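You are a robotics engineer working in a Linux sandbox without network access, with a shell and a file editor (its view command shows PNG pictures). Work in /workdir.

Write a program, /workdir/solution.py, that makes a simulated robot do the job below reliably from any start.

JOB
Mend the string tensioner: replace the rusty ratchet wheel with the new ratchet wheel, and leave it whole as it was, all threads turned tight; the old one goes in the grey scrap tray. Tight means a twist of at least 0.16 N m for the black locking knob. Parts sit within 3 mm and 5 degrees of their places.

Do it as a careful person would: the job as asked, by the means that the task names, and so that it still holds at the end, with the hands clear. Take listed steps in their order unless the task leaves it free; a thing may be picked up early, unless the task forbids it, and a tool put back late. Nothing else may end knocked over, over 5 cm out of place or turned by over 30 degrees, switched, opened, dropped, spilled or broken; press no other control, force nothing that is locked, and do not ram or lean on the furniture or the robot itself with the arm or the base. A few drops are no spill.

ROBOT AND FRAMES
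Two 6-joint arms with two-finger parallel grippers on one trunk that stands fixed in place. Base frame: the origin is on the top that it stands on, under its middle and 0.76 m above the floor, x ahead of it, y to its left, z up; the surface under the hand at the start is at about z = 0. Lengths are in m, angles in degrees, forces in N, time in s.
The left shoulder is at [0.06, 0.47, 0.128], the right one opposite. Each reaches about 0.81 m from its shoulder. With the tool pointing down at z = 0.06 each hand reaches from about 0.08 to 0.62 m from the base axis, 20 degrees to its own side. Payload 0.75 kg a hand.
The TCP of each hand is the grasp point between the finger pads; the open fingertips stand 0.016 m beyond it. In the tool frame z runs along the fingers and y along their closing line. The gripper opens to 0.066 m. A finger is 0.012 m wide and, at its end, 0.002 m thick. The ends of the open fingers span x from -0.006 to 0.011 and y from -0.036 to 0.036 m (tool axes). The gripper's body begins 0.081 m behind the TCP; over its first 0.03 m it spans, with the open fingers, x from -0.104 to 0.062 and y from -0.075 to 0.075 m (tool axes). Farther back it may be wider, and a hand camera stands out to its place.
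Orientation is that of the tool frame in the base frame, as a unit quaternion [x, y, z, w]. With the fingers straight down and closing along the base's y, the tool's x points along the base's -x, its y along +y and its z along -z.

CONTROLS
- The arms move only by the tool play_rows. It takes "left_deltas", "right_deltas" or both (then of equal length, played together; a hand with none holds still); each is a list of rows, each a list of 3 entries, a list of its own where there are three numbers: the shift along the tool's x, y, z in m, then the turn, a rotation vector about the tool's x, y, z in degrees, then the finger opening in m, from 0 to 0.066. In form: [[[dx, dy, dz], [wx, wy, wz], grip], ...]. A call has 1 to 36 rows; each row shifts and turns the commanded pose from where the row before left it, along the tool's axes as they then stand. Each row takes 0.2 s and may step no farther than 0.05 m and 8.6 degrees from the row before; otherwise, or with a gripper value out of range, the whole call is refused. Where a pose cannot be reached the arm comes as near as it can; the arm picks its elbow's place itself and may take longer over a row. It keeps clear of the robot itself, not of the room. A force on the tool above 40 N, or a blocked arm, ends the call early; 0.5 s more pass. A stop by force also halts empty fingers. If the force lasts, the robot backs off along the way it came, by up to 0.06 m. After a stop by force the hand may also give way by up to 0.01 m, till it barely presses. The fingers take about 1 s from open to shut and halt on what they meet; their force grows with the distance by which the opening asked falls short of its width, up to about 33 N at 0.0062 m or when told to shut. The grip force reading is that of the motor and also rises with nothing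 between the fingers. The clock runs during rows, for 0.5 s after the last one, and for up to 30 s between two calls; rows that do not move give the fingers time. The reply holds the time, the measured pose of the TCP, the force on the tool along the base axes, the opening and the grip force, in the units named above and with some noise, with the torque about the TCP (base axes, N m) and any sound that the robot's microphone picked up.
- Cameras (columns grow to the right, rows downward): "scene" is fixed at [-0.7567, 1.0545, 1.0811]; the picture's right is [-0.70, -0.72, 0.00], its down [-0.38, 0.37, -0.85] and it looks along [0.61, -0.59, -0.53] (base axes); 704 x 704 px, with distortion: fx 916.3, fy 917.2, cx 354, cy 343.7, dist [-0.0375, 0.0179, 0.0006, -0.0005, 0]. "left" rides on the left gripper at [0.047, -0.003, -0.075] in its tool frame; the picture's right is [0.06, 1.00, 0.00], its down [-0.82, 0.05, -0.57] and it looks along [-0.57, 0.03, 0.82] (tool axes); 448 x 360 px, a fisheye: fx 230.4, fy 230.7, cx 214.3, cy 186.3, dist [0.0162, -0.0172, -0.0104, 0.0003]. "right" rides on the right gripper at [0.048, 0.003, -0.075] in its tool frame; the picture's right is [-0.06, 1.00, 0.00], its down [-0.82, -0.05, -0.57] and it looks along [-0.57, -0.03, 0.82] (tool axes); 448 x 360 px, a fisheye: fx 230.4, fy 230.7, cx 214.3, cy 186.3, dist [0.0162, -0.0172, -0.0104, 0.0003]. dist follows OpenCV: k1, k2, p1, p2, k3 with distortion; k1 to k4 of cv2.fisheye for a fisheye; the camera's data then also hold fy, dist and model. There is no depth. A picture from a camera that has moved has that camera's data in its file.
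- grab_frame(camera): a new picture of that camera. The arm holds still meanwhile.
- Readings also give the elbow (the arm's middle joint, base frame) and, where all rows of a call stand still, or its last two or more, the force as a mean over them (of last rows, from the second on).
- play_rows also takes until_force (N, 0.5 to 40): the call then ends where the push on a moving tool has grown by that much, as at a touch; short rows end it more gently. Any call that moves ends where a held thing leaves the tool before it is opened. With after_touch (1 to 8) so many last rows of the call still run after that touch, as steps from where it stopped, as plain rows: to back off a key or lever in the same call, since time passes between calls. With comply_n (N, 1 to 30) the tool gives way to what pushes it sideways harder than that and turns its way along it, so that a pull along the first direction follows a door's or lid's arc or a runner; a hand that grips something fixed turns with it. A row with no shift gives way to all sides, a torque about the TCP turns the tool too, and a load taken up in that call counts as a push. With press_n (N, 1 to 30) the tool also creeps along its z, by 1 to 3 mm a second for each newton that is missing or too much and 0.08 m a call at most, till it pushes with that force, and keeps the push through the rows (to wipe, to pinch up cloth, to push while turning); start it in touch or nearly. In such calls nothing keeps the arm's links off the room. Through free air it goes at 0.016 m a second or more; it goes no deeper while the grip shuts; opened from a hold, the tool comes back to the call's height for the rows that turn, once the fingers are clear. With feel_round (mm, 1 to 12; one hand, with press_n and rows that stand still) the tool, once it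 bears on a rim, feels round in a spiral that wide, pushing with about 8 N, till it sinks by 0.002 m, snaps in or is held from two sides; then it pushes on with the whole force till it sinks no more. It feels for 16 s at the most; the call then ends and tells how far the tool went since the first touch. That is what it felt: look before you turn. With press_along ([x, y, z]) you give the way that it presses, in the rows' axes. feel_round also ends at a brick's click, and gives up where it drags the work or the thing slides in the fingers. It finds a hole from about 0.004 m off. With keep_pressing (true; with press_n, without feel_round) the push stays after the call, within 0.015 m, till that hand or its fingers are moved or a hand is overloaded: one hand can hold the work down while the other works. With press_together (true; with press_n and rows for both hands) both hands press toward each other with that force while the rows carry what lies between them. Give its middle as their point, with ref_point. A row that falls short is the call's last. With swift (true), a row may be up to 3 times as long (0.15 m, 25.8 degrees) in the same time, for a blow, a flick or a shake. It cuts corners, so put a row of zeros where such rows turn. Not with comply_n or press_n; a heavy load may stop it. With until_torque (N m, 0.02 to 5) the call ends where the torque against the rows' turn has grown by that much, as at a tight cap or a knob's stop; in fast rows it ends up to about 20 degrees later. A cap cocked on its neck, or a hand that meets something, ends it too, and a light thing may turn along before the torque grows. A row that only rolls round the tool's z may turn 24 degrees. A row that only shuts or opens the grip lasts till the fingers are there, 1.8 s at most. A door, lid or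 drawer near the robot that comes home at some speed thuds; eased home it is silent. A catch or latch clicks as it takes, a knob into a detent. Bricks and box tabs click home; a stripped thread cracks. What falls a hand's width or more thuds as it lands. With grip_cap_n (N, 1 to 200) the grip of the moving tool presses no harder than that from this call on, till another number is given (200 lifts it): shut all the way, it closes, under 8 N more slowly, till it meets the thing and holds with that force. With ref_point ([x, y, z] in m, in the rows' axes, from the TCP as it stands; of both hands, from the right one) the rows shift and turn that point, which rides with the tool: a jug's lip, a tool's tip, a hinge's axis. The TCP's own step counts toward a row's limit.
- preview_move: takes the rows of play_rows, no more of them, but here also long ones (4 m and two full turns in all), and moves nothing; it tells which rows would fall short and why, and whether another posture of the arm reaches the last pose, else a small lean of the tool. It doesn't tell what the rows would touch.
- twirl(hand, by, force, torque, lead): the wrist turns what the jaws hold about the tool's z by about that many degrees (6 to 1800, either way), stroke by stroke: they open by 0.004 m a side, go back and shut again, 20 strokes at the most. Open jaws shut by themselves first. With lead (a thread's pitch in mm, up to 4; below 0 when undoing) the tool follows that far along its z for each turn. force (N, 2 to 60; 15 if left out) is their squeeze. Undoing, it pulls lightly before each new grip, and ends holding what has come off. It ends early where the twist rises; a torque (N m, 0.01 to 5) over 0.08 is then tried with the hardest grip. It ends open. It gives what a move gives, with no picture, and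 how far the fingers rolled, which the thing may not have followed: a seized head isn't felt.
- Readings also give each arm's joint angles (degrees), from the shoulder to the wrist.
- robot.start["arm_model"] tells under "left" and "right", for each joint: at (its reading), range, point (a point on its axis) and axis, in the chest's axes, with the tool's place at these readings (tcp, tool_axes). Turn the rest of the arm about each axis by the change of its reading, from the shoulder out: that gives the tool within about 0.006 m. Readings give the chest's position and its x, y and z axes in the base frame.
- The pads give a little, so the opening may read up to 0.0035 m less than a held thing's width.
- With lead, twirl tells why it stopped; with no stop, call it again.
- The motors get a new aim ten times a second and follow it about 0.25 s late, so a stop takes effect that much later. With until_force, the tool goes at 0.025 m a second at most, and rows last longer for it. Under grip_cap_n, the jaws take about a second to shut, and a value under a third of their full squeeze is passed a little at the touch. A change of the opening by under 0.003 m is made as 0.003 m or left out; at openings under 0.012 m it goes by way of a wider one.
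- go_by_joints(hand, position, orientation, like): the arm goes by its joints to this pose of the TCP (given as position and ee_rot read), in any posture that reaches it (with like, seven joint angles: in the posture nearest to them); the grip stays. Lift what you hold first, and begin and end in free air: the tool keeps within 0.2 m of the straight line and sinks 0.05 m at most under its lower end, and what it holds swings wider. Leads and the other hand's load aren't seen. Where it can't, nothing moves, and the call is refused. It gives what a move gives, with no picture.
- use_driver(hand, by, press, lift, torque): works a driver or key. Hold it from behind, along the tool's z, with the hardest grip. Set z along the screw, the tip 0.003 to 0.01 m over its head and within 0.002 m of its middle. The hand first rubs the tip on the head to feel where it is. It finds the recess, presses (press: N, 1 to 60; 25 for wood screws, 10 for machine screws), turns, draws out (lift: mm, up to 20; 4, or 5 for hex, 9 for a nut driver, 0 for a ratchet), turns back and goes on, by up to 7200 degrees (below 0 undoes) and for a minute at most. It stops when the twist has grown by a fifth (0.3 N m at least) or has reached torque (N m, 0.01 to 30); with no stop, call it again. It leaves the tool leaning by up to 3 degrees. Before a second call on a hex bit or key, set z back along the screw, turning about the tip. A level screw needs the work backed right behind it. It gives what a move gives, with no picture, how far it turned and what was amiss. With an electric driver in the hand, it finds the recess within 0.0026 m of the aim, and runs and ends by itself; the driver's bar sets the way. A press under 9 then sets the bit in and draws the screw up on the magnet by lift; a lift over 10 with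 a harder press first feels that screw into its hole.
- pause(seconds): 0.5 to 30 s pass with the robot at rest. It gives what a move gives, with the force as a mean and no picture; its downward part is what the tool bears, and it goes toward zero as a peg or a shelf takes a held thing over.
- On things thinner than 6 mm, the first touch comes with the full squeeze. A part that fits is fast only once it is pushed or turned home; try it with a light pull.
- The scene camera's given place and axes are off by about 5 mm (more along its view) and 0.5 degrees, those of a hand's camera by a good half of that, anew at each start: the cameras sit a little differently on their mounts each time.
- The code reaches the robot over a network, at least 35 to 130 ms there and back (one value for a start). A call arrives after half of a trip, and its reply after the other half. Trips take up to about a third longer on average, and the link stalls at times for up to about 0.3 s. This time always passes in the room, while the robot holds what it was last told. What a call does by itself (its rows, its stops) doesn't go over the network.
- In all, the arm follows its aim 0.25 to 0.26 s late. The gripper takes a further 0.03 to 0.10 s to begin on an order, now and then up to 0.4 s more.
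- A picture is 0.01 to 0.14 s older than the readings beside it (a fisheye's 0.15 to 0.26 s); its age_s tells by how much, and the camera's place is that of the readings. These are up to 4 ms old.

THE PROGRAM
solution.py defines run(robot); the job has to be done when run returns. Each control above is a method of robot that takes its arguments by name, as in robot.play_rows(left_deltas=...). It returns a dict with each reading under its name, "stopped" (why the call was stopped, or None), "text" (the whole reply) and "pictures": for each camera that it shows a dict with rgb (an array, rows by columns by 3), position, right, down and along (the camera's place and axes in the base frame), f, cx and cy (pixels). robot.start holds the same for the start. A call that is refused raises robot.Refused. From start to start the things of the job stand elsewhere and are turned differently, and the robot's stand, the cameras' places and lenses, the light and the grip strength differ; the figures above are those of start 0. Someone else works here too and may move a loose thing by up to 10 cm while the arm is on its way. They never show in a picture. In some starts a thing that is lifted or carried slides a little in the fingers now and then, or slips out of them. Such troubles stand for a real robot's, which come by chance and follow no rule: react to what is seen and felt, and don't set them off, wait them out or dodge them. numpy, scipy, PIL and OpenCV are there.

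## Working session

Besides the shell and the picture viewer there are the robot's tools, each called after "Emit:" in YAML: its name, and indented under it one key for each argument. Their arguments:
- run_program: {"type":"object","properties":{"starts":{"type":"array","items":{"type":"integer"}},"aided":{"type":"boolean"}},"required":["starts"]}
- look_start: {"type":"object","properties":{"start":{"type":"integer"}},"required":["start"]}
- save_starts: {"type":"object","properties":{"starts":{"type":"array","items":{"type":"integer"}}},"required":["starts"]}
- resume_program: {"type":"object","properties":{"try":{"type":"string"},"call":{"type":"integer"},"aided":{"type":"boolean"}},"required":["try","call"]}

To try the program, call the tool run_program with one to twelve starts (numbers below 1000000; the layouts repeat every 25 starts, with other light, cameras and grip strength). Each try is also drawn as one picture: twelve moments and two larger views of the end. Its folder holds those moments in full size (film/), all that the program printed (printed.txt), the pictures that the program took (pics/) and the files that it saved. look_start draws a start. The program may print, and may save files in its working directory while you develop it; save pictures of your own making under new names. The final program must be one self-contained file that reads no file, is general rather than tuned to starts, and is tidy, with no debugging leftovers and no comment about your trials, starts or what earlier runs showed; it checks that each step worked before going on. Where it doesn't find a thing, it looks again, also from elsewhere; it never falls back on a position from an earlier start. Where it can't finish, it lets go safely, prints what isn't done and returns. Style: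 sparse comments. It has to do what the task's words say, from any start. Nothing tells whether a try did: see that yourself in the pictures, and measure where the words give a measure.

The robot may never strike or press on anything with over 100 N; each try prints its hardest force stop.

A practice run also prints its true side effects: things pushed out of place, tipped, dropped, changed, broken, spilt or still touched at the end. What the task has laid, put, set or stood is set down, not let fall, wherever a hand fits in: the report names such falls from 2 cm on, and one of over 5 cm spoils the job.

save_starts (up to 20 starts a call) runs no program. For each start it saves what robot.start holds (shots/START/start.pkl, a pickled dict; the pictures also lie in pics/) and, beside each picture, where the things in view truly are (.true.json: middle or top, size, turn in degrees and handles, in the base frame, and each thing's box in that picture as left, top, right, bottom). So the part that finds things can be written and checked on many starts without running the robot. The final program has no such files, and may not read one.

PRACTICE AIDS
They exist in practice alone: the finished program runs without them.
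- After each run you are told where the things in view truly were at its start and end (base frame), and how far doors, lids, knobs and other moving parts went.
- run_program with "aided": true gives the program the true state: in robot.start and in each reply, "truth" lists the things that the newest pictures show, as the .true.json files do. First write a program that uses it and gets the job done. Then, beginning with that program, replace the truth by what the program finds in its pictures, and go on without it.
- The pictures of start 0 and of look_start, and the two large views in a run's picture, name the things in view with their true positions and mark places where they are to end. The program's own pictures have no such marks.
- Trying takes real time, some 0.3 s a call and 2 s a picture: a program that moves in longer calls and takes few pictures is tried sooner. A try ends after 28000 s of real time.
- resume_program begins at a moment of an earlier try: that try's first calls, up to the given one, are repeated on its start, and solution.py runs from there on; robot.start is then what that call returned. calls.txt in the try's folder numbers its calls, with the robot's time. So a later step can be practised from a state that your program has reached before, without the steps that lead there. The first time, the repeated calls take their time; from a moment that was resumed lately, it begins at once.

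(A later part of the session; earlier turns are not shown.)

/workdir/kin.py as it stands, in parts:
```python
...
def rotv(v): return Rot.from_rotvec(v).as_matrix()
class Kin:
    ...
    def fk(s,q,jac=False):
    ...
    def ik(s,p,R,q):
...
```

```bash
cd /workdir; cat > vis0.py <<'EOF'
import numpy as np, cv2
from scipy.spatial.transform import Rotation as Rot
from scipy.optimize import least_squares
from kin import *
X0,Y0,NX,NY,RES=-0.05,-0.6,650,1000,0.001
GX,GY=np.meshgrid(X0+RES*np.arange(NX),Y0+RES*np.arange(NY))
class View:
    def __init__(s,pic):
        s.rgb=pic['rgb'];s.f=np.array([pic['f'],pic['fy']]);s.c=np.array([pic['cx'],pic['cy']]);s.k=np.array(pic['dist'])
        s.R0=Rot.from_matrix(np.array([pic['right'],pic['down'],pic['along']]).T).as_matrix();s.t0=np.array(pic['position'])
        s.R,s.t=s.R0.copy(),s.t0.copy()
        s.gray=cv2.cvtColor(s.rgb,cv2.COLOR_RGB2GRAY).astype(np.float32)
        m=np.zeros(s.gray.shape,np.uint8);cv2.circle(m,(214,186),250,1,-1)
        cv2.fillPoly(m,[np.array([[0,190],[60,175],[140,135],[155,160],[125,360],[0,360]]),np.array([[448,180],[380,165],[285,130],[280,165],[335,360],[448,360]])],0)
        s.mask=m
    def pix(s,C):
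        r=np.hypot(C[...,0],C[...,1])+1e-12;th=np.arctan2(r,C[...,2]);t2=th*th
        d=th*(1+t2*(s.k[0]+t2*(s.k[1]+t2*(s.k[2]+t2*s.k[3]))))
        return np.where((th<1.3)[...,None],C[...,:2]*(d/r)[...,None]*s.f+s.c,-99)
    def proj(s,P): return s.pix((P-s.t)@s.R)
    def ray(s,u):
        a=(np.asarray(u,float)-s.c)/s.f;d=np.linalg.norm(a,axis=-1)+1e-12;th=d.copy()
        for _ in range(8):
            t2=th*th;th=d/(1+t2*(s.k[0]+t2*(s.k[1]+t2*(s.k[2]+t2*s.k[3]))))
        return np.concatenate([a*(np.sin(th)/d)[...,None],np.cos(th)[...,None]],-1)
    def ortho(s):
        P=np.dstack([GX,GY,0*GX]).astype(np.float32)
        u=s.proj(P).astype(np.float32)
        g=cv2.remap(s.gray,u[...,0],u[...,1],cv2.INTER_LINEAR)
        m=cv2.remap(s.mask,u[...,0],u[...,1],cv2.INTER_NEAREST)&(np.hypot(GX-s.t[0],GY-s.t[1])<1.5*s.t[2])
        g=cv2.GaussianBlur(g,(0,0),0.8)
        mf=m.astype(np.float32);w=cv2.GaussianBlur(mf,(0,0),9)+1e-3
        g=(g-cv2.GaussianBlur(g*mf,(0,0),9)/w)*mf
        g=g/np.sqrt(cv2.GaussianBlur(g*g,(0,0),9)/w+25)
        s.o=np.clip(128+50*g,0,255).astype(np.uint8);s.m=cv2.erode(m.astype(np.uint8),np.ones((17,17)))
def match(a,b,lev):
    m=a.m&b.m
    if m.sum()<3000:return None
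    p=cv2.goodFeaturesToTrack(a.o,250,0.15,8,mask=m,blockSize=9)
    if p is None:return None
    q,st,e=cv2.calcOpticalFlowPyrLK(a.o,b.o,p,None,winSize=(17,17),maxLevel=lev)
    ok=(st[:,0]>0)&(e[:,0]<14)
    if ok.sum()<20:return None
    p,q=p[ok,0],q[ok,0]
    H,inl=cv2.findHomography(p,q,cv2.RANSAC,1.0)
    if H is None or inl.sum()<20:return None
    inl=inl[:,0]>0
    W=lambda p:np.c_[X0+RES*p[:,0],Y0+RES*p[:,1],0*p[:,0]]
    n=lambda C:C/np.linalg.norm(C,axis=1)[:,None]
    return n((W(p[inl])-a.t)@a.R),n((W(q[inl])-b.t)@b.R)
def hit(R,t,r):
    d=r@R.T;k=-t[2]/d[:,2]
    X=t+d*k[:,None]
    A=np.zeros((len(r),2,3));A[:,0,0]=A[:,1,1]=1;A[:,:,2]=-d[:,:2]/d[:,2:]
    v=X-t
    S=np.zeros((len(r),3,3));S[:,0,1]=v[:,2];S[:,0,2]=-v[:,1];S[:,1,0]=-v[:,2];S[:,1,2]=v[:,0];S[:,2,0]=v[:,1];S[:,2,1]=-v[:,0]
    return X[:,:2],np.concatenate([A,A@S],2),k
def ba(V,M,it=8):
    n=len(V)
    for _ in range(it):
        H=np.zeros((6*n,6*n));g=np.zeros(6*n);res=[]
        for (i,j),(ra,rb) in M.items():
            Xa,Ja,ka=hit(V[i].R,V[i].t,ra);Xb,Jb,kb=hit(V[j].R,V[j].t,rb)
            sg=np.hypot(ka,kb)/230*0.3
            e=(Xa-Xb)/sg[:,None];nr=np.linalg.norm(e,axis=1);res.append(nr)
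            w=1/np.sqrt(1+(nr/max(2,np.median(nr)*2))**2)
            J=np.concatenate([Ja,-Jb],2)/sg[:,None,None]
            # scale-neutral residual
            J[:,:,2]-=e*(ka**2/(ka**2+kb**2)/V[i].t[2])[:,None];J[:,:,8]-=e*(kb**2/(ka**2+kb**2)/V[j].t[2])[:,None]
            J=(J*w[:,None,None]).reshape(-1,12);e=(e*w[:,None]).ravel()
            ix=np.r_[6*i:6*i+6,6*j:6*j+6];H[np.ix_(ix,ix)]+=J.T@J;g[ix]+=J.T@e
        for i,v in enumerate(V):
            w=np.r_[1/0.005**2,1/0.005**2,1/0.02**2,[1/0.08**2]*3]
            e=np.r_[v.t-v.t0,Rot.from_matrix(v.R@v.R0.T).as_rotvec()]
            H[6*i:6*i+6,6*i:6*i+6]+=np.diag(w);g[6*i:6*i+6]+=w*e
        d=-np.linalg.solve(H,g).reshape(n,6)
        for v,x in zip(V,d): v.t=v.t+x[:3];v.R=rotv(x[3:])@v.R
    return np.median(np.concatenate(res))*0.3
def solve(V):
    for lev in (3,1,0):
        for v in V:v.ortho()
        M={}
        for i in range(len(V)):
            for j in range(i):
                m=match(V[i],V[j],lev)
                if m:M[i,j]=m
        print(len(M),sum(len(m[0]) for m in M.values()),ba(V,M))
    return M
if __name__=='__main__':
    import pickle,sys
    np.set_printoptions(precision=2,suppress=True,linewidth=200)
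    for s in sys.argv[1:]:
        st,L=pickle.load(open(f'runs/004_start{s}/log.pkl','rb'))
        V=[View(e['pic']) for e in L]
        M=solve(V)
        pickle.dump([(v.R,v.t,v.R0,v.t0) for v in V],open(f'v/ba{s}.pkl','wb'))
        if s==sys.argv[1]:
          for i,(v,e) in enumerate(zip(V,L)):
            Rr=e['cR']
            print(i,sum(len(m[0]) for k,m in M.items() if i in k),v.t0,(v.t-v.t0)@Rr*1000,np.degrees(Rot.from_matrix(v.R@v.R0.T).as_rotvec())@Rr)
EOF
time python3 vis0.py 9 0
```

```text
563 78023 0.0556623844320181
565 77553 0.05257592173955559
564 77679 0.05240434162046287
0 1645 [ 0.26 -0.38  0.29] [-3.19 -0.59  0.64] [ 0.79 -2.23  1.18]
1 3764 [ 0.17 -0.32  0.29] [-1.55 -1.01  0.81] [ 0.82 -2.22  1.18]
2 3712 [ 0.29 -0.23  0.3 ] [-1.38  0.1   0.43] [ 0.79 -2.26  1.2 ]
3 4309 [ 0.15 -0.21  0.29] [-0.15 -0.06  0.68] [ 0.86 -2.16  1.14]
4 5659 [ 0.21 -0.09  0.32] [0.   1.32 0.87] [ 0.82 -2.18  1.34]
5 5357 [ 0.22 -0.11  0.24] [0.22 0.33 0.9 ] [ 0.98 -2.13  1.12]
6 5279 [ 0.17 -0.07  0.28] [0.37 1.11 1.05] [ 0.62 -2.2   1.25]
7 5398 [ 0.22 -0.08  0.27] [0.18 0.55 0.89] [ 0.85 -2.17  1.24]
8 5032 [ 0.24 -0.07  0.25] [0.19 0.6  0.64] [ 0.97 -2.13  1.21]
9 5591 [ 0.24 -0.13  0.26] [-0.    0.18  0.62] [ 1.11 -2.08  1.16]
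10 5222 [ 0.18 -0.07  0.27] [0.54 1.03 0.91] [ 0.69 -2.2   1.26]
11 5279 [ 0.19 -0.1   0.24] [0.34 0.62 0.86] [ 0.85 -2.17  1.14]
12 5391 [ 0.18 -0.08  0.27] [0.68 0.84 1.01] [ 0.68 -2.2   1.22]
13 5560 [ 0.22 -0.1   0.27] [0.25 0.61 0.88] [ 0.94 -2.14  1.2 ]
14 5086 [ 0.25 -0.08  0.27] [0.2  0.6  0.66] [ 0.97 -2.13  1.25]
15 3864 [ 0.19 -0.08  0.24] [0.21 1.78 1.07] [-0.32 -2.4   1.15]
16 2323 [ 0.18 -0.05  0.24] [0.53 3.51 0.88] [-1.42 -2.    1.15]
17 5562 [ 0.21 -0.09  0.24] [0.32 0.48 0.87] [ 0.91 -2.16  1.16]
18 3616 [ 0.23 -0.1   0.24] [ 1.39 -0.17  0.09] [ 1.93 -1.36  1.18]
19 2532 [ 0.26 -0.09  0.24] [ 3.21 -0.51 -0.33] [ 2.36 -0.33  1.16]
20 5578 [ 0.21 -0.09  0.24] [0.5  0.56 0.84] [ 0.91 -2.17  1.16]
21 5632 [ 0.21 -0.09  0.24] [0.45 0.45 0.78] [ 0.91 -2.17  1.14]
22 5565 [ 0.21 -0.09  0.24] [0.49 0.64 0.82] [ 0.91 -2.15  1.16]
23 5539 [ 0.21 -0.09  0.25] [0.46 0.6  0.89] [ 0.89 -2.18  1.19]
24 5574 [ 0.21 -0.09  0.24] [0.19 0.54 0.81] [ 0.91 -2.16  1.16]
25 5654 [ 0.21 -0.09  0.24] [0.39 0.47 0.93] [ 0.92 -2.17  1.16]
26 5592 [ 0.21 -0.1   0.24] [0.23 0.58 0.91] [ 0.93 -2.15  1.14]
27 5568 [ 0.21 -0.09  0.25] [0.3  0.7  0.93] [ 0.9  -2.17  1.17]
28 5562 [ 0.21 -0.09  0.25] [0.33 0.6  0.84] [ 0.84 -2.18  1.18]
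29 3568 [ 0.2  -0.25  0.25] [-0.62 -0.74  0.66] [ 0.83 -2.19  1.04]
30 2626 [ 0.2  -0.25  0.2 ] [-0.41 -1.13  0.62] [ 0.71 -2.2   0.93]
31 905 [ 0.2  -0.25  0.15] [ 0.07 -1.45  0.48] [ 0.65 -2.19  0.83]
32 660 [ 0.2  -0.25  0.13] [-0.28 -1.52  0.42] [ 0.6  -2.18  0.77]
33 768 [ 0.2  -0.25  0.14] [ 0.02 -1.63  0.31] [ 0.73 -2.2   0.8 ]
34 2443 [ 0.2  -0.25  0.19] [-0.35 -1.08  0.73] [ 0.81 -2.2   0.89]
35 3943 [ 0.2  -0.25  0.25] [-0.93 -1.01  0.77] [ 0.84 -2.19  1.04]
621 86563 0.05809032476205112
624 86479 0.0567909001000294
624 86472 0.056629218002238774
real	0m55.092s
user	0m55.237s
sys	0m4.411s
```

```bash
cd /workdir; cat > an4.py <<'EOF'
import pickle,sys,numpy as np
from kin import *
from scipy.optimize import least_squares
np.set_printoptions(precision=2,suppress=True,linewidth=200)
for s in (9,0):
    st,L=pickle.load(open(f'runs/004_start{s}/log.pkl','rb'))
    B=pickle.load(open(f'v/ba{s}.pkl','rb'))
    K=Kin(st,'right')
    Rs=[Rot.from_quat(e['r']['right_ee_rot']).as_matrix() for e in L]
    ps=[np.array(e['r']['right_position']) for e in L]
    Rh=Rot.from_matrix([R.T@b[2] for R,b in zip(Rs,B)]).mean().as_matrix()
    th=np.array([R.T@(b[3]-p) for R,p,b in zip(Rs,ps,B)]);print('he',th.mean(0)*1000,th.std(0)*1000);th=th.mean(0)
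    Q=[]
    for e,b in zip(L,B):
        R=b[2]@Rh.T;p=b[3]-R@th
        q=np.radians(e['r']['right_joint angles'])[K.J]
        Q.append(K.ik(p,R,q))
    print('q vs read',np.degrees(np.array(Q)-[np.radians(e['r']['right_joint angles'])[K.J] for e in L]).std(0))
    def tau(q):
        a=0.306*np.sin(q[1]+np.radians(11.3));b=0.3*np.sin(q[1]+q[2])
        return a,b
    def res(x,mode):
        out=[]
        G=rotv([0,0,x[15]])
        for q,b in zip(Q,B):
            a_,b_=tau(q)
            d=x[:6].copy();d[0]=0
            if mode>0: d[1]+=x[16]*(1.6*a_+b_);d[2]+=x[17]*b_
            p,R=K.fk(q+d)
            t=p+R@(th+x[6:9]);Rc=R@rotv(x[9:12])@Rh
            tm=G@b[1]*(1+x[14])+[x[12],x[13],0]
            out.append(np.r_[(t-tm)/0.0002,Rot.from_matrix(Rc@(G@b[0]).T).as_rotvec()/np.radians(0.03)])
        return np.r_[np.ravel(out),x[6:9]/0.003,x[9:12]/0.006,x[:6]/0.05,x[16:]/0.1]
    for mode in (0,1):
        r=least_squares(res,np.zeros(18),args=(mode,))
        x=r.x;e=r.fun[:len(Q)*6].reshape(-1,6)
        sd=np.sqrt(np.diag(np.linalg.inv(r.jac.T@r.jac)))
        print(mode,'off',np.degrees(x[:6]),'he',x[6:9]*1000,np.degrees(x[9:12]),'scale%',x[14]*100,sd[14]*100,'c',np.degrees(x[16:]),'rms',e.std(0)[:3]*0.2,e.std(0)[3:]*0.03,'sd he',sd[6:9]*1000,np.degrees(sd[9:12]))
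    print((e*[.2,.2,.2,.03,.03,.03])[[0,1,2,3,4,15,16,17,18,19,29,30,31,32,33]])
EOF
python3 an4.py
```

```text
he [ 47.96   2.51 -75.55] [0.22 0.22 0.15]
q vs read [0.03 0.04 0.05 0.03 0.03 0.03]
0 off [ 0.    0.04  0.21 -0.9  -2.38  1.82] he [ 3.04  1.1  -3.09] [-0.   -0.01  0.02] scale% 0.2428728890459219 0.03763196806377473 c [0. 0.] rms [0.22 0.23 0.15] [0.04 0.03 0.03] sd he [0.12 0.32 0.26] [0.02 0.02 0.34]
1 off [ 0.   -0.07  0.38 -0.9  -2.35  1.84] he [ 3.01  1.1  -2.88] [-0.   -0.    0.02] scale% 0.26512942734632966 0.03993611758040679 c [ 0.14 -0.57] rms [0.21 0.23 0.15] [0.03 0.03 0.03] sd he [0.12 0.32 0.27] [0.02 0.02 0.34]
[[ 0.1  -0.13 -0.13 -0.1   0.01 -0.04]
 [ 0.28 -0.67  0.05 -0.01 -0.02 -0.02]
 [ 0.29 -0.05 -0.41 -0.07  0.02 -0.03]
 [ 0.43 -0.58 -0.14  0.03 -0.03 -0.02]
 [ 0.48 -0.3  -0.14 -0.01 -0.01 -0.06]
 [ 0.09  0.38  0.08 -0.06  0.04 -0.01]
 [ 0.3   0.02  0.31 -0.01  0.12 -0.01]
 [-0.15  0.03 -0.01  0.02  0.    0.  ]
 [ 0.2  -0.01 -0.18  0.07  0.08  0.03]
 [-0.05  0.4   0.36 -0.03  0.02  0.01]
 [ 0.19 -0.1  -0.04  0.01 -0.02 -0.01]
 [-0.09  0.06  0.13 -0.03 -0.03  0.03]
 [-0.25  0.47  0.16 -0.02 -0.    0.07]
 [-0.6   0.15  0.17 -0.03 -0.02  0.06]
 [-0.43  0.51 -0.03 -0.01  0.04  0.07]]
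he [ 47.25   3.56 -75.78] [0.23 0.17 0.15]
q vs read [0.03 0.06 0.09 0.04 0.05 0.04]
0 off [ 0.   -0.02  0.08  1.22  0.53 -1.22] he [ 0.63 -0.57  1.31] [-0.15 -0.22 -0.01] scale% -0.30897817211353396 0.03821178580025511 c [0. 0.] rms [0.13 0.17 0.17] [0.04 0.02 0.02] sd he [0.12 0.31 0.26] [0.02 0.02 0.34]
1 off [ 0.   -0.   -0.04  1.22  0.51 -1.22] he [ 0.63 -0.57  1.25] [-0.15 -0.23 -0.01] scale% -0.3228740989395511 0.03980291742914092 c [-0.02  0.46] rms [0.13 0.17 0.17] [0.04 0.02 0.02] sd he [0.12 0.31 0.27] [0.02 0.02 0.34]
[[ 0.07 -0.21 -0.02 -0.15  0.01 -0.04]
 [-0.09 -0.51 -0.02  0.   -0.03 -0.02]
 [ 0.21 -0.18 -0.22 -0.05  0.01 -0.02]
 [ 0.06 -0.23 -0.04  0.06 -0.03 -0.01]
 [ 0.14 -0.25 -0.31  0.02  0.03 -0.03]
 [ 0.18  0.24  0.3  -0.06  0.04 -0.02]
 [-0.03  0.1   0.27 -0.01  0.05  0.03]
 [ 0.01  0.26  0.07  0.01 -0.01 -0.02]
 [-0.15 -0.23 -0.06  0.09  0.04  0.02]
 [-0.08  0.24  0.3  -0.04 -0.01 -0.02]
 [ 0.2  -0.16  0.05 -0.04  0.   -0.  ]
 [-0.01  0.07 -0.11 -0.02  0.01  0.03]
 [-0.06  0.13  0.16 -0.03  0.01  0.05]
 [-0.3   0.32  0.09 -0.03 -0.    0.04]
 [-0.14  0.31  0.32 -0.02 -0.01  0.06]]
```

```bash
cd /workdir; mkdir -p src; cat > src/a_arm.py <<'EOF'
"""Mend the string tensioner: swap the rusty ratchet wheel for the new one."""
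import cv2
import numpy as np
from scipy.optimize import least_squares
from scipy.spatial.transform import Rotation

UP = np.array([0.0, 0.0, 1.0])
OPEN = 0.066
JOINTS = [0, 1, 3, 4, 5, 6]


class Trouble(Exception):
    pass


def rot(vector):
    return Rotation.from_rotvec(vector).as_matrix()


def rotvec(matrix):
    return Rotation.from_matrix(matrix).as_rotvec()


def unit(v):
    return v / np.linalg.norm(v, axis=-1, keepdims=True)


def wrap(angle, period=2 * np.pi):
    return (angle + period / 2) % period - period / 2


def pointing_down(yaw):
    return rot(UP * yaw) @ np.diag([-1.0, 1.0, -1.0])


def at(xy, z):
    return np.array([xy[0], xy[1], z])


class Arm:
    """One arm, driven in true poses: its joint offsets and joint friction are taken into account."""

    def __init__(self, robot, side):
        self.robot, self.side = robot, side
        model = robot.start["arm_model"][side]
        chest = np.array(robot.start["chest position"])
        self.q0 = np.radians(model["at"])[JOINTS]
        self.points = np.array(model["point"])[JOINTS] + chest
        self.axes = unit(np.array(model["axis"])[JOINTS])
        self.p0 = np.array(model["tcp"]) + chest
        self.R0 = rot(rotvec(np.array(model["tool_axes"]).T))
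        self.shoulder = self.points[1]
        R, t = given_pose(robot.start["pictures"][side])
        self.eye_R, self.eye_t = self.R0.T @ R, self.R0.T @ (t - self.p0)
        self.errors = np.zeros(11)  # offsets of five joints, then the camera mount's shift and turn
        self.lag_bias = np.zeros((2, 6))
        self.grip = OPEN
        self.read(robot.start)
        self.command = self.q.copy()

    def fk(self, q, jacobian=False):
        R, t, axes, points = np.eye(3), np.zeros(3), [], []
        for axis, point, r in zip(self.axes, self.points, rot(self.axes * (q - self.q0)[:, None])):
            axes.append(R @ axis)
            points.append(R @ point + t)
            t = t + R @ (point - r @ point)
            R = R @ r
        p = R @ self.p0 + t
        if not jacobian:
            return p, R @ self.R0
        axes = np.array(axes)
        return p, R @ self.R0, np.vstack([np.cross(axes, p - np.array(points)).T, axes.T])

    def ik(self, p, R, q):
        q = q.copy()
        for _ in range(60):
            now_p, now_R, J = self.fk(q, True)
            miss = np.r_[p - now_p, rotvec(R @ now_R.T)]
            if np.abs(miss).max() < 1e-6:
                return q
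            step = np.linalg.solve(J.T @ J + 1e-6 * np.eye(6), J.T @ miss)
            q += step * min(1.0, 0.25 / np.abs(step).max())
        raise Trouble(f"the {self.side} arm cannot reach {np.round(p, 3)}")

    @property
    def offsets(self):
        return np.r_[0.0, self.errors[:5]]

    def read(self, reply):
        self.reply = reply
        q = np.radians(reply[self.side + "_joint angles"])[JOINTS]
        p, _, J = self.fk(q, True)
        miss = np.array(reply[self.side + "_position"]) - p
        self.q = q + np.linalg.solve(J[:3].T @ J[:3] + 0.02 * np.eye(6), J[:3].T @ miss)
        self.p, self.R = self.fk(self.q + self.offsets)
        self.width = reply[self.side + "_gripper_width"]
        self.force = np.array(reply.get(self.side + "_mean force", reply[self.side + "_wrist_force"]))
        return reply

    def heading(self, xy):
        return np.arctan2(xy[1] - self.shoulder[1], xy[0] - self.shoulder[0])

    def lag(self, q, way):
        """Where each joint comes to rest beside its command after moving the given way."""
        load = 0.49 * np.sin(q[1] + 0.2) + 0.3 * np.sin(q[1] + q[2])
        ahead = np.radians([-0.2, -0.75 + 1.2 * load, -0.3, -0.15, -0.3, -0.3])
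        back = np.radians([0.2, 0.2 + 3.3 * load, 0.45, 0.15, 0.3, 0.3])
        return np.where(way > 0, ahead + self.lag_bias[0], back + self.lag_bias[1])

    def rows(self, commands, grip=None):
        rows = []
        p, R = self.fk(self.command)
        for command in commands:
            to_p, to_R = self.fk(command)
            shift, turn = R.T @ (to_p - p), np.degrees(rotvec(R.T @ to_R))
            n = int(max(np.linalg.norm(shift) / 0.049, np.linalg.norm(turn) / 8.5)) + 1
            part = rot(np.radians(turn) / n)
            for _ in range(n):
                rows.append([(shift / n).tolist(), (turn / n).tolist(), self.grip])
                shift = part.T @ shift
            p, R = to_p, to_R
        return rows

    def play(self, commands, **options):
        rows = self.rows(commands)
        self.command = commands[-1].copy()
        for i in range(0, len(rows), 36):
            reply = self.read(self.robot.play_rows(**{self.side + "_deltas": rows[i:i + 36]}, **options))
            if reply["stopped"]:
                self.command = self.q.copy()
                break
        return reply["stopped"]

    def follow(self, poses, step=0.03, rest=2, **options):
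        """Goes through true poses in straight lines; returns why it was stopped, if it was."""
        p, R, q = self.p, self.R, self.q
        anchor, way, run = q.copy(), np.zeros(6), np.zeros(6)
        command, commands = self.command.copy(), []
        for to_p, to_R in poses:
            turn = rotvec(R.T @ to_R)
            n = int(max(np.linalg.norm(to_p - p) / step, np.linalg.norm(turn) / np.radians(6.5))) + 1
            for k in np.arange(1, n + 1) / n:
                q = self.ik(p + k * (to_p - p), R @ rot(k * turn), q + self.offsets) - self.offsets
                moves = np.abs(q - anchor) > np.radians([0.015, 0.05, 0.03, 0.03, 0.03, 0.1])
                now = np.where(moves, np.sign(q - anchor), way)
                run = np.where(now == way, run, 0.0) + moves * np.abs(q - anchor)
                way, anchor = now, np.where(moves, q, anchor)
                command = np.where(moves, q - self.lag(q, way), command)
                commands.append(command)
            p, R = to_p, to_R
        before = self.q
        stopped = self.play(commands + [command] * rest, **options)
        if not stopped and self.learning:
            sure = (run > np.radians(0.3)) & (np.abs(self.q - before) > np.radians(0.15))
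            fell_short = (way * (anchor - self.q) > 0) & (way != 0)
            gain = np.where(sure, 0.7, np.where(fell_short, 0.5, 0.3 * (way != 0)))
            change = np.clip(gain * (self.q - anchor), -0.005, 0.005)
            self.lag_bias[0] += change * (way > 0)
            self.lag_bias[1] += change * (way < 0)
        self.last = (way, run, anchor)
        return stopped

    learning = True

    def go(self, p, R, **options):
        return self.follow([(np.asarray(p, float), R)], **options)

    def settle(self, p, R, across=0.0004, height=0.001, tries=6):
        for _ in range(tries):
            miss = self.p - p
            if np.hypot(*miss[:2]) < across and abs(miss[2]) < height \
                    and np.linalg.norm(rotvec(self.R @ R.T)) < np.radians(0.6):
                return True
            self.go(p, R)
        return False

    def set_grip(self, width, rest=2, **options):
        self.grip = float(np.clip(width, 0.0, OPEN))
        return self.play([self.command] * (1 + rest), **options)

    def look(self):
        return View(self.robot.grab_frame(camera=self.side)["pictures"][self.side], self)
EOF
cat > src/b_view.py <<'EOF'


def given_pose(picture):
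    axes = np.array([picture["right"], picture["down"], picture["along"]]).T
    return rot(rotvec(axes)), np.array(picture["position"], float)


class Grid:
    """A level raster: columns run along x, rows along y."""

    def __init__(self, low, high, cell):
        self.low, self.cell = np.array(low, float), cell
        self.x, self.y = np.meshgrid(np.arange(low[0], high[0], cell, dtype=np.float32),
                                     np.arange(low[1], high[1], cell, dtype=np.float32))

    def points(self, z):
        return np.dstack([self.x, self.y, np.full_like(self.x, z)])

    def place(self, cells):
        return self.low + self.cell * np.asarray(cells, float)

    def cells(self, xy):
        return (np.asarray(xy)[..., :2] - self.low) / self.cell


TABLE = Grid((-0.05, -0.6), (0.6, 0.55), 0.001)


class View:
    """A hand camera's picture with its true pose."""

    def __init__(self, picture, arm):
        self.arm, self.width = arm, arm.width
        self.rgb = np.asarray(picture["rgb"], np.float32)
        self.gray = cv2.cvtColor(self.rgb, cv2.COLOR_RGB2GRAY)
        self.f = np.array([picture["f"], picture["fy"]], np.float32)
        self.c = np.array([picture["cx"], picture["cy"]], np.float32)
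        self.k = [float(k) for k in picture["dist"]]
        R, t = given_pose(picture)
        tool = R @ arm.eye_R.T
        self.q = arm.ik(t - tool @ arm.eye_t, tool, arm.q)
        self.place(arm.errors)
        self.free = self.clear_of_fingers()

    def pose(self, errors):
        p, R = self.arm.fk(self.q + np.r_[0.0, errors[:5]])
        return R @ rot(errors[8:]) @ self.arm.eye_R, p + R @ (self.arm.eye_t + errors[5:8]), p, R

    def place(self, errors):
        self.R, self.t, self.tool_p, self.tool_R = self.pose(errors)

    def bent(self, angle):
        a2, k = angle * angle, self.k
        return 1 + a2 * (k[0] + a2 * (k[1] + a2 * (k[2] + a2 * k[3])))

    def project(self, points):
        points = np.asarray(points)
        c = (points - self.t.astype(points.dtype)) @ self.R.astype(points.dtype)
        r = np.hypot(c[..., 0], c[..., 1]) + 1e-9
        angle = np.arctan2(r, c[..., 2])
        pixels = c[..., :2] * (angle * self.bent(angle) / r)[..., None] * self.f + self.c
        return np.where((angle < 1.25)[..., None], pixels, -99)

    def rays(self, pixels):
        a = (np.asarray(pixels, float) - self.c) / self.f
        d = np.linalg.norm(a, axis=-1) + 1e-12
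        angle = d.copy()
        for _ in range(8):
            angle = d / self.bent(angle)
        return np.concatenate([a * (np.sin(angle) / d)[..., None], np.cos(angle)[..., None]], -1) @ self.R.T

    def on_level(self, pixels, z):
        rays = self.rays(pixels)
        return self.t + rays * ((z - self.t[2]) / rays[..., 2:])

    def sample(self, image, points, how=cv2.INTER_LINEAR):
        u = self.project(points).astype(np.float32)
        return cv2.remap(image, u[..., 0], u[..., 1], how)

    def clear_of_fingers(self):
        free = np.zeros(self.gray.shape, np.uint8)
        cv2.circle(free, tuple(int(c) for c in self.c), 245, 1, -1)
        half = self.width / 2
        for side in (-1, 1):
            finger = np.array([[x, side * (half + y), z] for x, y, z in (
                (0.012, -0.002, 0.019), (0.012, 0.006, 0.019), (-0.008, -0.002, 0.019), (-0.008, 0.006, 0.019),
                (0.014, -0.002, -0.04), (0.014, 0.03, -0.03), (0.014, 0.045, -0.05), (-0.03, -0.002, -0.07),
                (0.005, -0.002, -0.07), (-0.01, 0.05, -0.07))])
            pixels = self.project(self.tool_p + finger @ self.tool_R.T)
            corner = [[free.shape[1] * (side > 0), y] for y in (170, free.shape[0])]
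            hull = cv2.convexHull(np.vstack([pixels[pixels[:, 0] != -99], corner]).astype(np.int32))
            cv2.fillConvexPoly(free, hull, 0)
        return free

    def flatten(self):
        """Lays the picture on the table, with even contrast."""
        points = TABLE.points(0.0)
        near = np.hypot(TABLE.x - self.t[0], TABLE.y - self.t[1]) < 1.5 * self.t[2]
        seen = ((self.sample(self.free, points, cv2.INTER_NEAREST) > 0) & near).astype(np.float32)
        gray = cv2.GaussianBlur(self.sample(self.gray, points), (0, 0), 0.8)
        weight = cv2.blur(seen, (25, 25)) + 1e-3
        gray = (gray - cv2.blur(gray * seen, (25, 25)) / weight) * seen
        gray /= np.sqrt(np.abs(cv2.blur(gray * gray, (25, 25))) / weight + 25)
        self.flat = np.clip(128 + 50 * gray, 0, 255).astype(np.uint8)
        self.flat_seen = cv2.erode(seen.astype(np.uint8), np.ones((17, 17), np.uint8))


def shared_rays(a, b, levels):
    """Rays, in camera axes, to spots of the cloth that two views both show."""
    both = a.flat_seen & b.flat_seen
    if both.sum() < 3000:
        return None
    here = cv2.goodFeaturesToTrack(a.flat, 200, 0.15, 8, mask=both, blockSize=9)
    if here is None:
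        return None
    there, found, unlike = cv2.calcOpticalFlowPyrLK(a.flat, b.flat, here, None, winSize=(17, 17), maxLevel=levels)
    good = (found[:, 0] > 0) & (unlike[:, 0] < 14)
    if good.sum() < 20:
        return None
    here, there = here[good, 0], there[good, 0]
    _, flat = cv2.findHomography(here, there, cv2.RANSAC, 1.0)
    if flat is None or flat.sum() < 20:
        return None
    return [unit(np.c_[TABLE.place(c[flat[:, 0] > 0]), np.zeros(flat.sum())] - v.t) @ v.R
            for c, v in ((here, a), (there, b))]


def table_misses(pose_a, rays_a, pose_b, rays_b):
    """How far apart matched rays meet the table, as an angle."""
    spots, reach = [], []
    for (R, t), rays in ((pose_a, rays_a), (pose_b, rays_b)):
        rays = rays @ R.T
        reach.append(-t[2] / rays[:, 2:])
        spots.append(t[:2] + rays[:, :2] * reach[-1])
    return ((spots[0] - spots[1]) / np.hypot(*reach)).ravel()


def calibrate(arm, views):
    """Finds the joint offsets and camera mount with which all views agree on the cloth."""
    spread = np.r_[np.radians([0.3, 0.3, 3, 3, 3]), [0.003] * 3, np.radians([0.3] * 3)]
    for levels in (3, 2, 0):
        for view in views:
            view.flatten()
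        pairs = [(i, j, shared_rays(views[i], views[j], levels)) for i in range(len(views)) for j in range(i)]
        pairs = [pair for pair in pairs if pair[2]]
        if len(pairs) < len(views) - 1:
            return False

        def misses(x):
            poses = [view.pose(x * spread)[:2] for view in views]
            e = np.concatenate([table_misses(poses[i], a, poses[j], b) for i, j, (a, b) in pairs]) / 0.002
            return np.r_[e / (1 + e * e) ** 0.25, x]

        fit = least_squares(misses, arm.errors / spread, max_nfev=25)
        arm.errors = fit.x * spread
        for view in views:
            view.place(arm.errors)
    arm.read(arm.reply)
    arm.fit = (len(pairs), np.median(np.abs(fit.fun)))
    return np.median(np.abs(fit.fun)) < 0.6
EOF
cat > src/z_dev.py <<'EOF'


import pickle, time, traceback
np.set_printoptions(precision=2, suppress=True, linewidth=200)
class Spy:
    def __init__(s, robot):
        s._r = robot; s.log = []; s.start = robot.start; s.Refused = robot.Refused; s.n = 0; s.truth = {}
        s.note(robot.start)
    def note(s, r):
        for x in r.get('truth', []) or []: s.truth[x['name']] = x
    def __getattr__(s, name):
        f = getattr(s._r, name)
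        def g(**k):
            r = f(**k); s.n += 1
            s.log.append((name, k, r)); s.note(r)
            return r
        return g
def run(robot):
    spy = Spy(robot)
    try:
        test(spy)
    except Exception:
        traceback.print_exc(file=__import__('sys').stdout)
    finally:
        pickle.dump((robot.start, spy.log), open('log.pkl', 'wb'))
EOF
cat > src/t1.py <<'EOF'

def test(robot):
    L, A = Arm(robot, 'left'), Arm(robot, 'right')
    L.go([0.25, 0.42, 0.28], pointing_down(0), step=0.045)
    c = np.array(robot.truth['black locking knob']['centre'])
    views = []
    print(robot.preview_move(right_deltas=[[[0,0,0],[0,0,0],0.066]])['text'][:600])
    for p, y in (([0.28, -0.33, 0.24], 0), ([0.2, -0.27, 0.16], 45), ([0.31, -0.19, 0.2], -45), ([0.19, -0.15, 0.24], 0), ([0.24, -0.08, 0.2], 45), ([0.22, -0.03, 0.21], -40), (at(c, 0.18), 0)):
        R = pointing_down(A.heading(p) + np.radians(y))
        A.go(p, R, rest=3, step=0.04)
        print('miss', (A.p - p) * 1000, np.degrees(A.q - A.last[2]), A.last[0])
        views.append(A.look())
    t = time.time()
    print(calibrate(A, views), A.fit, np.degrees(A.errors[:5]), A.errors[5:8] * 1000, np.degrees(A.errors[8:]), time.time() - t)
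    R = pointing_down(A.heading(c))
    for z in (0.16, 0.135, 0.13):
        for k in range(3):
            A.go(at(c, z), R)
            print('miss', (A.p - at(c, z)) * 1000, np.degrees(A.q - A.last[2]), A.last[0])
        A.look()
    print(np.degrees(A.lag_bias))
    A.set_grip(0.042)
    for i in range(5):
        r = A.read(robot.twirl(hand='right', by=-360, force=15, lead=-1.5))
        print(r['text'].split('chest axes')[1][50:], A.p * 1000, A.width, np.degrees(A.q))
        A.look()
        print(robot.truth['black locking knob'], robot.truth['tensioner base'])
        if A.width < 0.036: break
EOF
cat > mk.sh <<'EOF'
#!/bin/bash
cd /workdir; cat src/[a-h]_*.py src/$1.py src/z_dev.py > solution.py; cat src/[a-h]_*.py > core.py; python3 -c "import solution"
EOF
chmod +x mk.sh; ./mk.sh t1
```

```text
(no output)
```

Emit:
run_program:
  starts: [9]
  aided: true

```text
start 9: the program ran to its end; ended at 359 s after 39 calls; force stops 0; side effects: none; picture: runs/005_start9/film.png
truly, at the start (base frame, m): tensioner base middle [0.23, -0.052, 0.061], turned -63.0 degrees; new ratchet wheel middle [0.218, 0.247, 0.015], turned 39.0 degrees; brass drum half middle [0.23, -0.052, 0.052], turned -63.0 degrees; blue drum half middle [0.23, -0.052, 0.066], turned -63.0 degrees; white nylon collar middle [0.23, -0.052, 0.081], turned -63.0 degrees; red hand wheel middle [0.23, -0.052, 0.098], turned -63.0 degrees; black locking knob middle [0.23, -0.052, 0.12], turned -63.0 degrees; rusty ratchet wheel middle [0.23, -0.052, 0.038], turned -63.0 degrees; winder scrap top [0.315, -0.302, 0.004], turned -78.0 degrees; grey scrap tray middle [0.315, -0.302, 0.016], turned -78.0 degrees; string hook middle [0.403, 0.603, 0.006], turned 96.0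 degrees; stringing awl middle [0.396, 0.667, 0.006], turned 70.0 degrees; tensioner leaflet middle [0.535, -0.148, 0.133], turned -84.0 degrees; purple racket string middle [0.64, 0.457, 0.001]; spare part board middle [0.256, 0.265, 0.01], turned -67.0 degrees; torn-off packet strip middle [0.614, 0.664, 0.0], its own corners [[0.663, 0.64, 0.0], [0.669, 0.658, 0.0], [0.565, 0.688, 0.0], [0.56, 0.67, 0.0]], 100% lying open
truly, at the end (base frame, m): tensioner base middle [0.23, -0.052, 0.061], turned -63.0 degrees; new ratchet wheel middle [0.218, 0.247, 0.015], turned 39.0 degrees; brass drum half middle [0.23, -0.052, 0.052], turned -63.0 degrees; blue drum half middle [0.23, -0.052, 0.066], turned -63.0 degrees; white nylon collar middle [0.23, -0.052, 0.081], turned -63.0 degrees; red hand wheel middle [0.23, -0.052, 0.098], turned -63.0 degrees; black locking knob middle [0.23, -0.052, 0.126], turned 147.0 degrees; rusty ratchet wheel middle [0.23, -0.052, 0.038], turned -63.0 degrees; winder scrap top [0.315, -0.302, 0.004], turned -78.0 degrees; grey scrap tray middle [0.315, -0.302, 0.016], turned -78.0 degrees; spare part board middle [0.256, 0.265, 0.01], turned -67.0 degrees; tensioner leaflet middle [0.535, -0.148, 0.133], turned -84.0 degrees; string hook middle [0.403, 0.603, 0.006], turned 96.0 degrees; stringing awl middle [0.396, 0.667, 0.006], turned 70.0 degrees
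  1. -1. -1.]
miss [1.62 0.32 1.16] [-0.07 -0.13 -0.02 -0.25 -0.21 -0.2 ] [ 1. -1. -1. -1.  0.  0.]
miss [-0.02  0.21  0.04] [ 0.12 -0.01  0.01 -0.26 -0.07  0.32] [ 1.  1.  1.  1. -1.  1.]
miss [ 0.62 -1.49 -1.43] [-0.13  0.09  0.16 -0.04  0.11  0.02] [-1.  0.  0.  1.  1. -1.]
miss [0.89 2.34 2.65] [-0.01  0.05 -0.59  0.03  0.05 -0.1 ] [ 1. -1. -1.  1. -1.  0.]
[[ 0.23 -0.03  0.08 -0.61  0.02  0.46]
 [ 0.19  0.1  -0.13 -0.49  0.03  0.11]]
0]]
fingers rolled: -306.0
strokes: 6 [239.4  -53.03 137.46] 0.0656 [  66.56   18.62   81.76    1.08   79.76 -152.3 ]
{'name': 'black locking knob', 'centre': [0.23, -0.052, 0.121], 'size': [0.034, 0.034, 0.025], 'yaw': -127.0, 'tilt': 0, 'foot_top_z': [0.109, 0.134]} {'name': 'tensioner base', 'centre': [0.23, -0.052, 0.061], 'size': [0.19, 0.124, 0.121], 'yaw': -63.0, 'tilt': 0, 'foot_top_z': [0.0, 0.121]}
0]]
fingers rolled: -360.0
strokes: 4 [239.56 -53.13 138.81] 0.0508 [  66.58   18.68   81.41    0.99   80.22 -149.8 ]
{'name': 'black locking knob', 'centre': [0.23, -0.052, 0.122], 'size': [0.034, 0.034, 0.025], 'yaw': -131.0, 'tilt': 0, 'foot_top_z': [0.11, 0.135]} {'name': 'tensioner base', 'centre': [0.23, -0.052, 0.061], 'size': [0.19, 0.124, 0.121], 'yaw': -63.0, 'tilt': 0, 'foot_top_z': [0.0, 0.121]}
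0]]
fingers rolled: -360.0
strokes: 6 [238.63 -53.65 139.61] 0.0508 [  66.66   18.99   80.77    0.98   81.29 -147.5 ]
{'name': 'black locking knob', 'centre': [0.23, -0.052, 0.124], 'size': [0.034, 0.034, 0.025], 'yaw': -133.0, 'tilt': 0, 'foot_top_z': [0.111, 0.136]} {'name': 'tensioner base', 'centre': [0.23, -0.052, 0.061], 'size': [0.19, 0.124, 0.121], 'yaw': -63.0, 'tilt': 0, 'foot_top_z': [0.0, 0.121]}
0]]
fingers rolled: -284.0
strokes: 6 [239.17 -53.29 140.55] 0.0502 [  66.7    19.02   80.54    0.8    81.42 -144.5 ]
{'name': 'black locking knob', 'centre': [0.23, -0.052, 0.125], 'size': [0.034, 0.034, 0.025], 'yaw': 148.0, 'tilt': 0, 'foot_top_z': [0.112, 0.137]} {'name': 'tensioner base', 'centre': [0.23, -0.052, 0.061], 'size': [0.19, 0.124, 0.121], 'yaw': -63.0, 'tilt': 0, 'foot_top_z': [0.0, 0.121]}
0]]
fingers rolled: -360.0
strokes: 5 [239.41 -53.25 141.28] 0.0513 [  66.64   19.07   80.32    0.87   81.67 -142.7 ]
{'name': 'black locking knob', 'centre': [0.23, -0.052, 0.126], 'size': [0.034, 0.034, 0.025], 'yaw': 147.0, 'tilt': 0, 'foot_top_z': [0.113, 0.138]} {'name': 'tensioner base', 'centre': [0.23, -0.052, 0.061], 'size': [0.19, 0.124, 0.121], 'yaw': -63.0, 'tilt': 0, 'foot_top_z': [0.0, 0.121]}
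```

```bash
cd /workdir; head -36 runs/005_start9/printed.txt | cut -c1-200; tail -14 runs/005_start9/calls.txt; cat > sheet.py <<'EOF'
import sys,glob,os
from PIL import Image, ImageDraw
def sheet(files,out='v/a.png',cols=3,crop=None,scale=1.0):
    ims=[]
    for f in files:
        im=Image.open(f).convert('RGB')
        if crop: im=im.crop(crop)
        im=im.resize((int(im.width*scale),int(im.height*scale)),Image.LANCZOS)
        ImageDraw.Draw(im).text((3,3),os.path.basename(f)[:-4],fill='yellow'); ims.append(im)
    w,h=ims[0].size
    W=Image.new('RGB',(w*min(cols,len(ims)),h*((len(ims)+cols-1)//cols)))
    for i,im in enumerate(ims): W.paste(im.resize((w,h)),((i%cols)*w,(i//cols)*h))
    W.save(out)
if __name__=='__main__':
    run=glob.glob('runs/'+sys.argv[1]+'*')[0]
    fs=sorted(f for f in glob.glob(run+'/pics/*.png') if 'scene' not in f and '000_' not in f)
    sel=eval('fs'+sys.argv[2]) if sys.argv[2][0]=='[' else [glob.glob(run+'/pics/%03d_*.png'%int(n))[0] for n in sys.argv[2].split(',')]
    sheet(sel,cols=int(sys.argv[3]) if len(sys.argv)>3 else 3,scale=float(sys.argv[4]) if len(sys.argv)>4 else 1,crop=eval(sys.argv[5]) if len(sys.argv)>5 else None)
EOF
python3 sheet.py 005 '[-8:-2]'
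```

```text
every row is in reach
miss [-0.23 -0.91  0.91] [ 0.01 -0.36  0.14 -0.23 -0.14 -0.26] [ 1. -1.  1.  0. -1. -1.]
miss [ 0.47 -0.75 -0.42] [ 0.05 -0.01  0.09 -0.27 -0.02  0.52] [ 1.  1.  1.  1. -1. -1.]
miss [-0.91  0.48  1.  ] [ 0.28  0.02 -0.22 -0.21  0.33  0.26] [-1.  1. -1.  1.  1.  1.]
miss [-2.41  0.73 -1.99] [ 0.53  0.15  0.21 -0.19 -0.06  0.04] [ 1. -1. -1.  1.  1. -1.]
miss [0.65 0.29 0.49] [ 0.03  0.12 -0.26 -0.19  0.16  0.14] [-1.  1. -1.  1. -1. -1.]
miss [-0.21 -1.68 -1.28] [-0.08 -0.31  0.73  0.09 -0.28  0.25] [ 1.  1. -1.  1.  1.  1.]
miss [ 2.34 -0.25 -1.49] [ 0.06  0.18  0.02 -0.82 -0.16 -0.05] [-1. -1.  1. -1. -1. -1.]
True (21, np.float64(0.20170538896173895)) [ 0.06  0.35 -0.75 -2.53  1.78] [ 3.03  1.35 -4.76] [-0.01  0.    0.01] 2.3862359523773193
miss [ 1.18 -0.33  0.38] [ 0.01 -0.01 -0.05 -0.36  0.02 -0.08] [-1.  1.  1.  1. -1. -1.]
miss [ 0.8  -0.14 -1.35] [-0.08  0.21 -0.04 -0.06  0.01 -0.1 ] [0. 0. 1. 1. 0. 0.]
miss [-1.19  0.13 -1.82] [ 0.07  0.17  0.09  0.17 -0.01  0.02] [ 1. -1.  1.  1.  0.  1.]
miss [ 2.39 -1.2  -0.51] [-0.09  0.16 -0.14 -0.56  0.25  0.3 ] [-1.  1.  1. -1. -1.  0.]
miss [ 0.07 -0.2  -1.26] [-0.13  0.12  0.06  0.26 -0.03 -0.08] [ 1. -1.  1.  1. -1. -1.]
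miss [1.62 0.32 1.16] [-0.07 -0.13 -0.02 -0.25 -0.21 -0.2 ] [ 1. -1. -1. -1.  0.  0.]
miss [-0.02  0.21  0.04] [ 0.12 -0.01  0.01 -0.26 -0.07  0.32] [ 1.  1.  1.  1. -1.  1.]
miss [ 0.62 -1.49 -1.43] [-0.13  0.09  0.16 -0.04  0.11  0.02] [-1.  0.  0.  1.  1. -1.]
miss [0.89 2.34 2.65] [-0.01  0.05 -0.59  0.03  0.05 -0.1 ] [ 1. -1. -1.  1. -1.  0.]
[[ 0.23 -0.03  0.08 -0.61  0.02  0.46]
 [ 0.19  0.1  -0.13 -0.49  0.03  0.11]]
0]]
fingers rolled: -306.0
strokes: 6 [239.4  -53.03 137.46] 0.0656 [  66.56   18.62   81.76    1.08   79.76 -152.3 ]
{'name': 'black locking knob', 'centre': [0.23, -0.052, 0.121], 'size': [0.034, 0.034, 0.025], 'yaw': -127.0, 'tilt': 0, 'foot_top_z': [0.109, 0.134]} {'name': 'tensioner base', 'centre': [0.23, -0.05
0]]
fingers rolled: -360.0
strokes: 4 [239.56 -53.13 138.81] 0.0508 [  66.58   18.68   81.41    0.99   80.22 -149.8 ]
{'name': 'black locking knob', 'centre': [0.23, -0.052, 0.122], 'size': [0.034, 0.034, 0.025], 'yaw': -131.0, 'tilt': 0, 'foot_top_z': [0.11, 0.135]} {'name': 'tensioner base', 'centre': [0.23, -0.052
0]]
fingers rolled: -360.0
strokes: 6 [238.63 -53.65 139.61] 0.0508 [  66.66   18.99   80.77    0.98   81.29 -147.5 ]
{'name': 'black locking knob', 'centre': [0.23, -0.052, 0.124], 'size': [0.034, 0.034, 0.025], 'yaw': -133.0, 'tilt': 0, 'foot_top_z': [0.111, 0.136]} {'name': 'tensioner base', 'centre': [0.23, -0.05
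0]]
fingers rolled: -284.0
strokes: 6 [239.17 -53.29 140.55] 0.0502 [  66.7    19.02   80.54    0.8    81.42 -144.5 ]
{'name': 'black locking knob', 'centre': [0.23, -0.052, 0.125], 'size': [0.034, 0.034, 0.025], 'yaw': 148.0, 'tilt': 0, 'foot_top_z': [0.112, 0.137]} {'name': 'tensioner base', 'centre': [0.23, -0.052
26 37.4 s play_rows
27 38.6 s play_rows
28 38.8 s grab_frame
29 40.2 s play_rows
30 113.8 s twirl
31 114.0 s grab_frame
32 162.7 s twirl
33 162.8 s grab_frame
34 233.3 s twirl
35 233.4 s grab_frame
36 302.1 s twirl
37 302.2 s grab_frame
38 359.2 s twirl
39 359.3 s grab_frame
```

View /workdir/v/a.png

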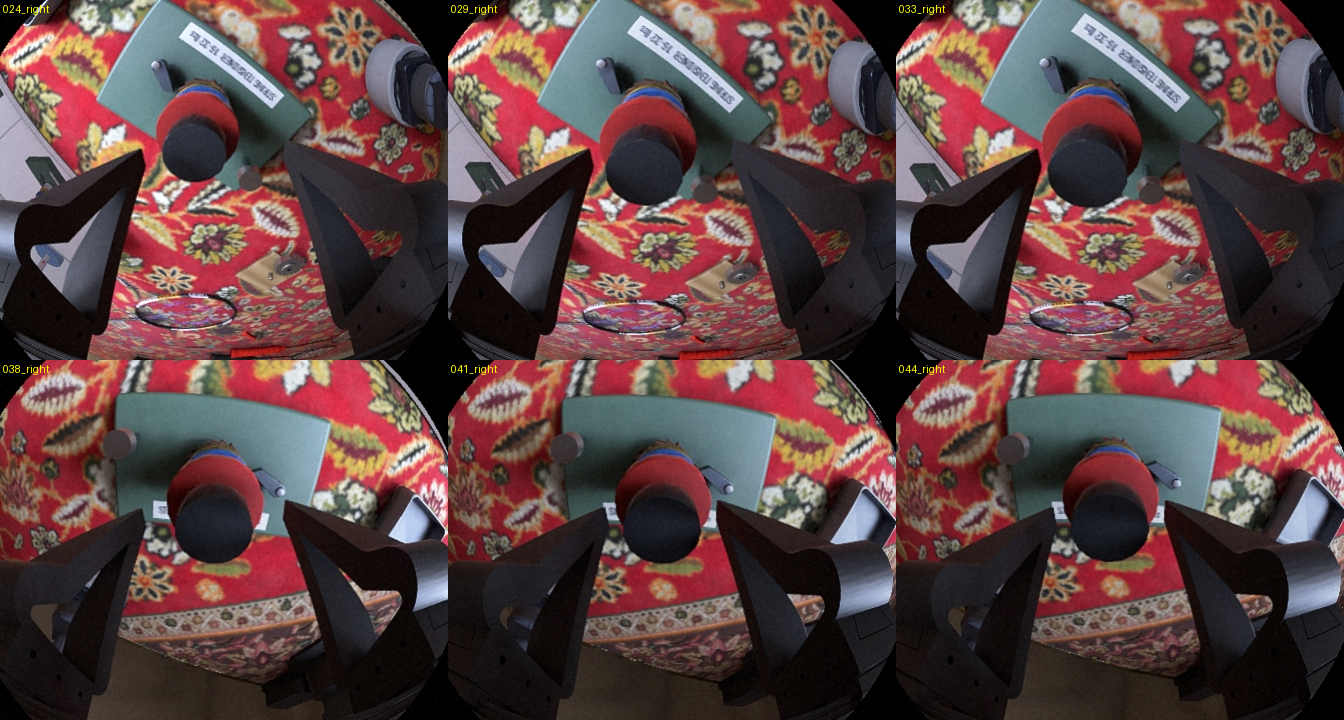

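```bash
cd /workdir; cat > src/t2.py <<'EOF'

def test(robot):
    L, A = Arm(robot, 'left'), Arm(robot, 'right')
    c = np.array([0.23,-0.05,0.17])
    R = pointing_down(A.heading(c))
    A.learning = False
    A.go(c, R, step=0.04)
    q = A.ik(c, R, A.q)
    r = A.read(robot.go_by_joints(hand='right', position=c.tolist(), orientation=Rotation.from_matrix(R).as_quat().tolist()))
    print(r['text'].split('chest axes')[1][50:], r['time'])
    A.command = q.copy()
    out = []
    def step(d, rest=2):
        A.play([A.command + np.radians(d)] * (1 + rest))
        out.append((A.command.copy(), A.q.copy(), A.reply))
    step(np.zeros(6))
    step(np.array([1, 2.5, 1.5, 1, 1, 1.]))
    for i in range(12): step(np.ones(6) * 0.05)
    for i in range(14): step(-np.array([0.08, 0.25, 0.12, 0.08, 0.08, 0.08]))
    for i in range(4): step(np.zeros(6))
    for i in range(3): step(-np.ones(6) * 0.3)
    for i in range(3): step(np.zeros(6))
    pickle.dump(out, open('steps.pkl', 'wb'))
EOF
./mk.sh t2
```

```text
(no output)
```

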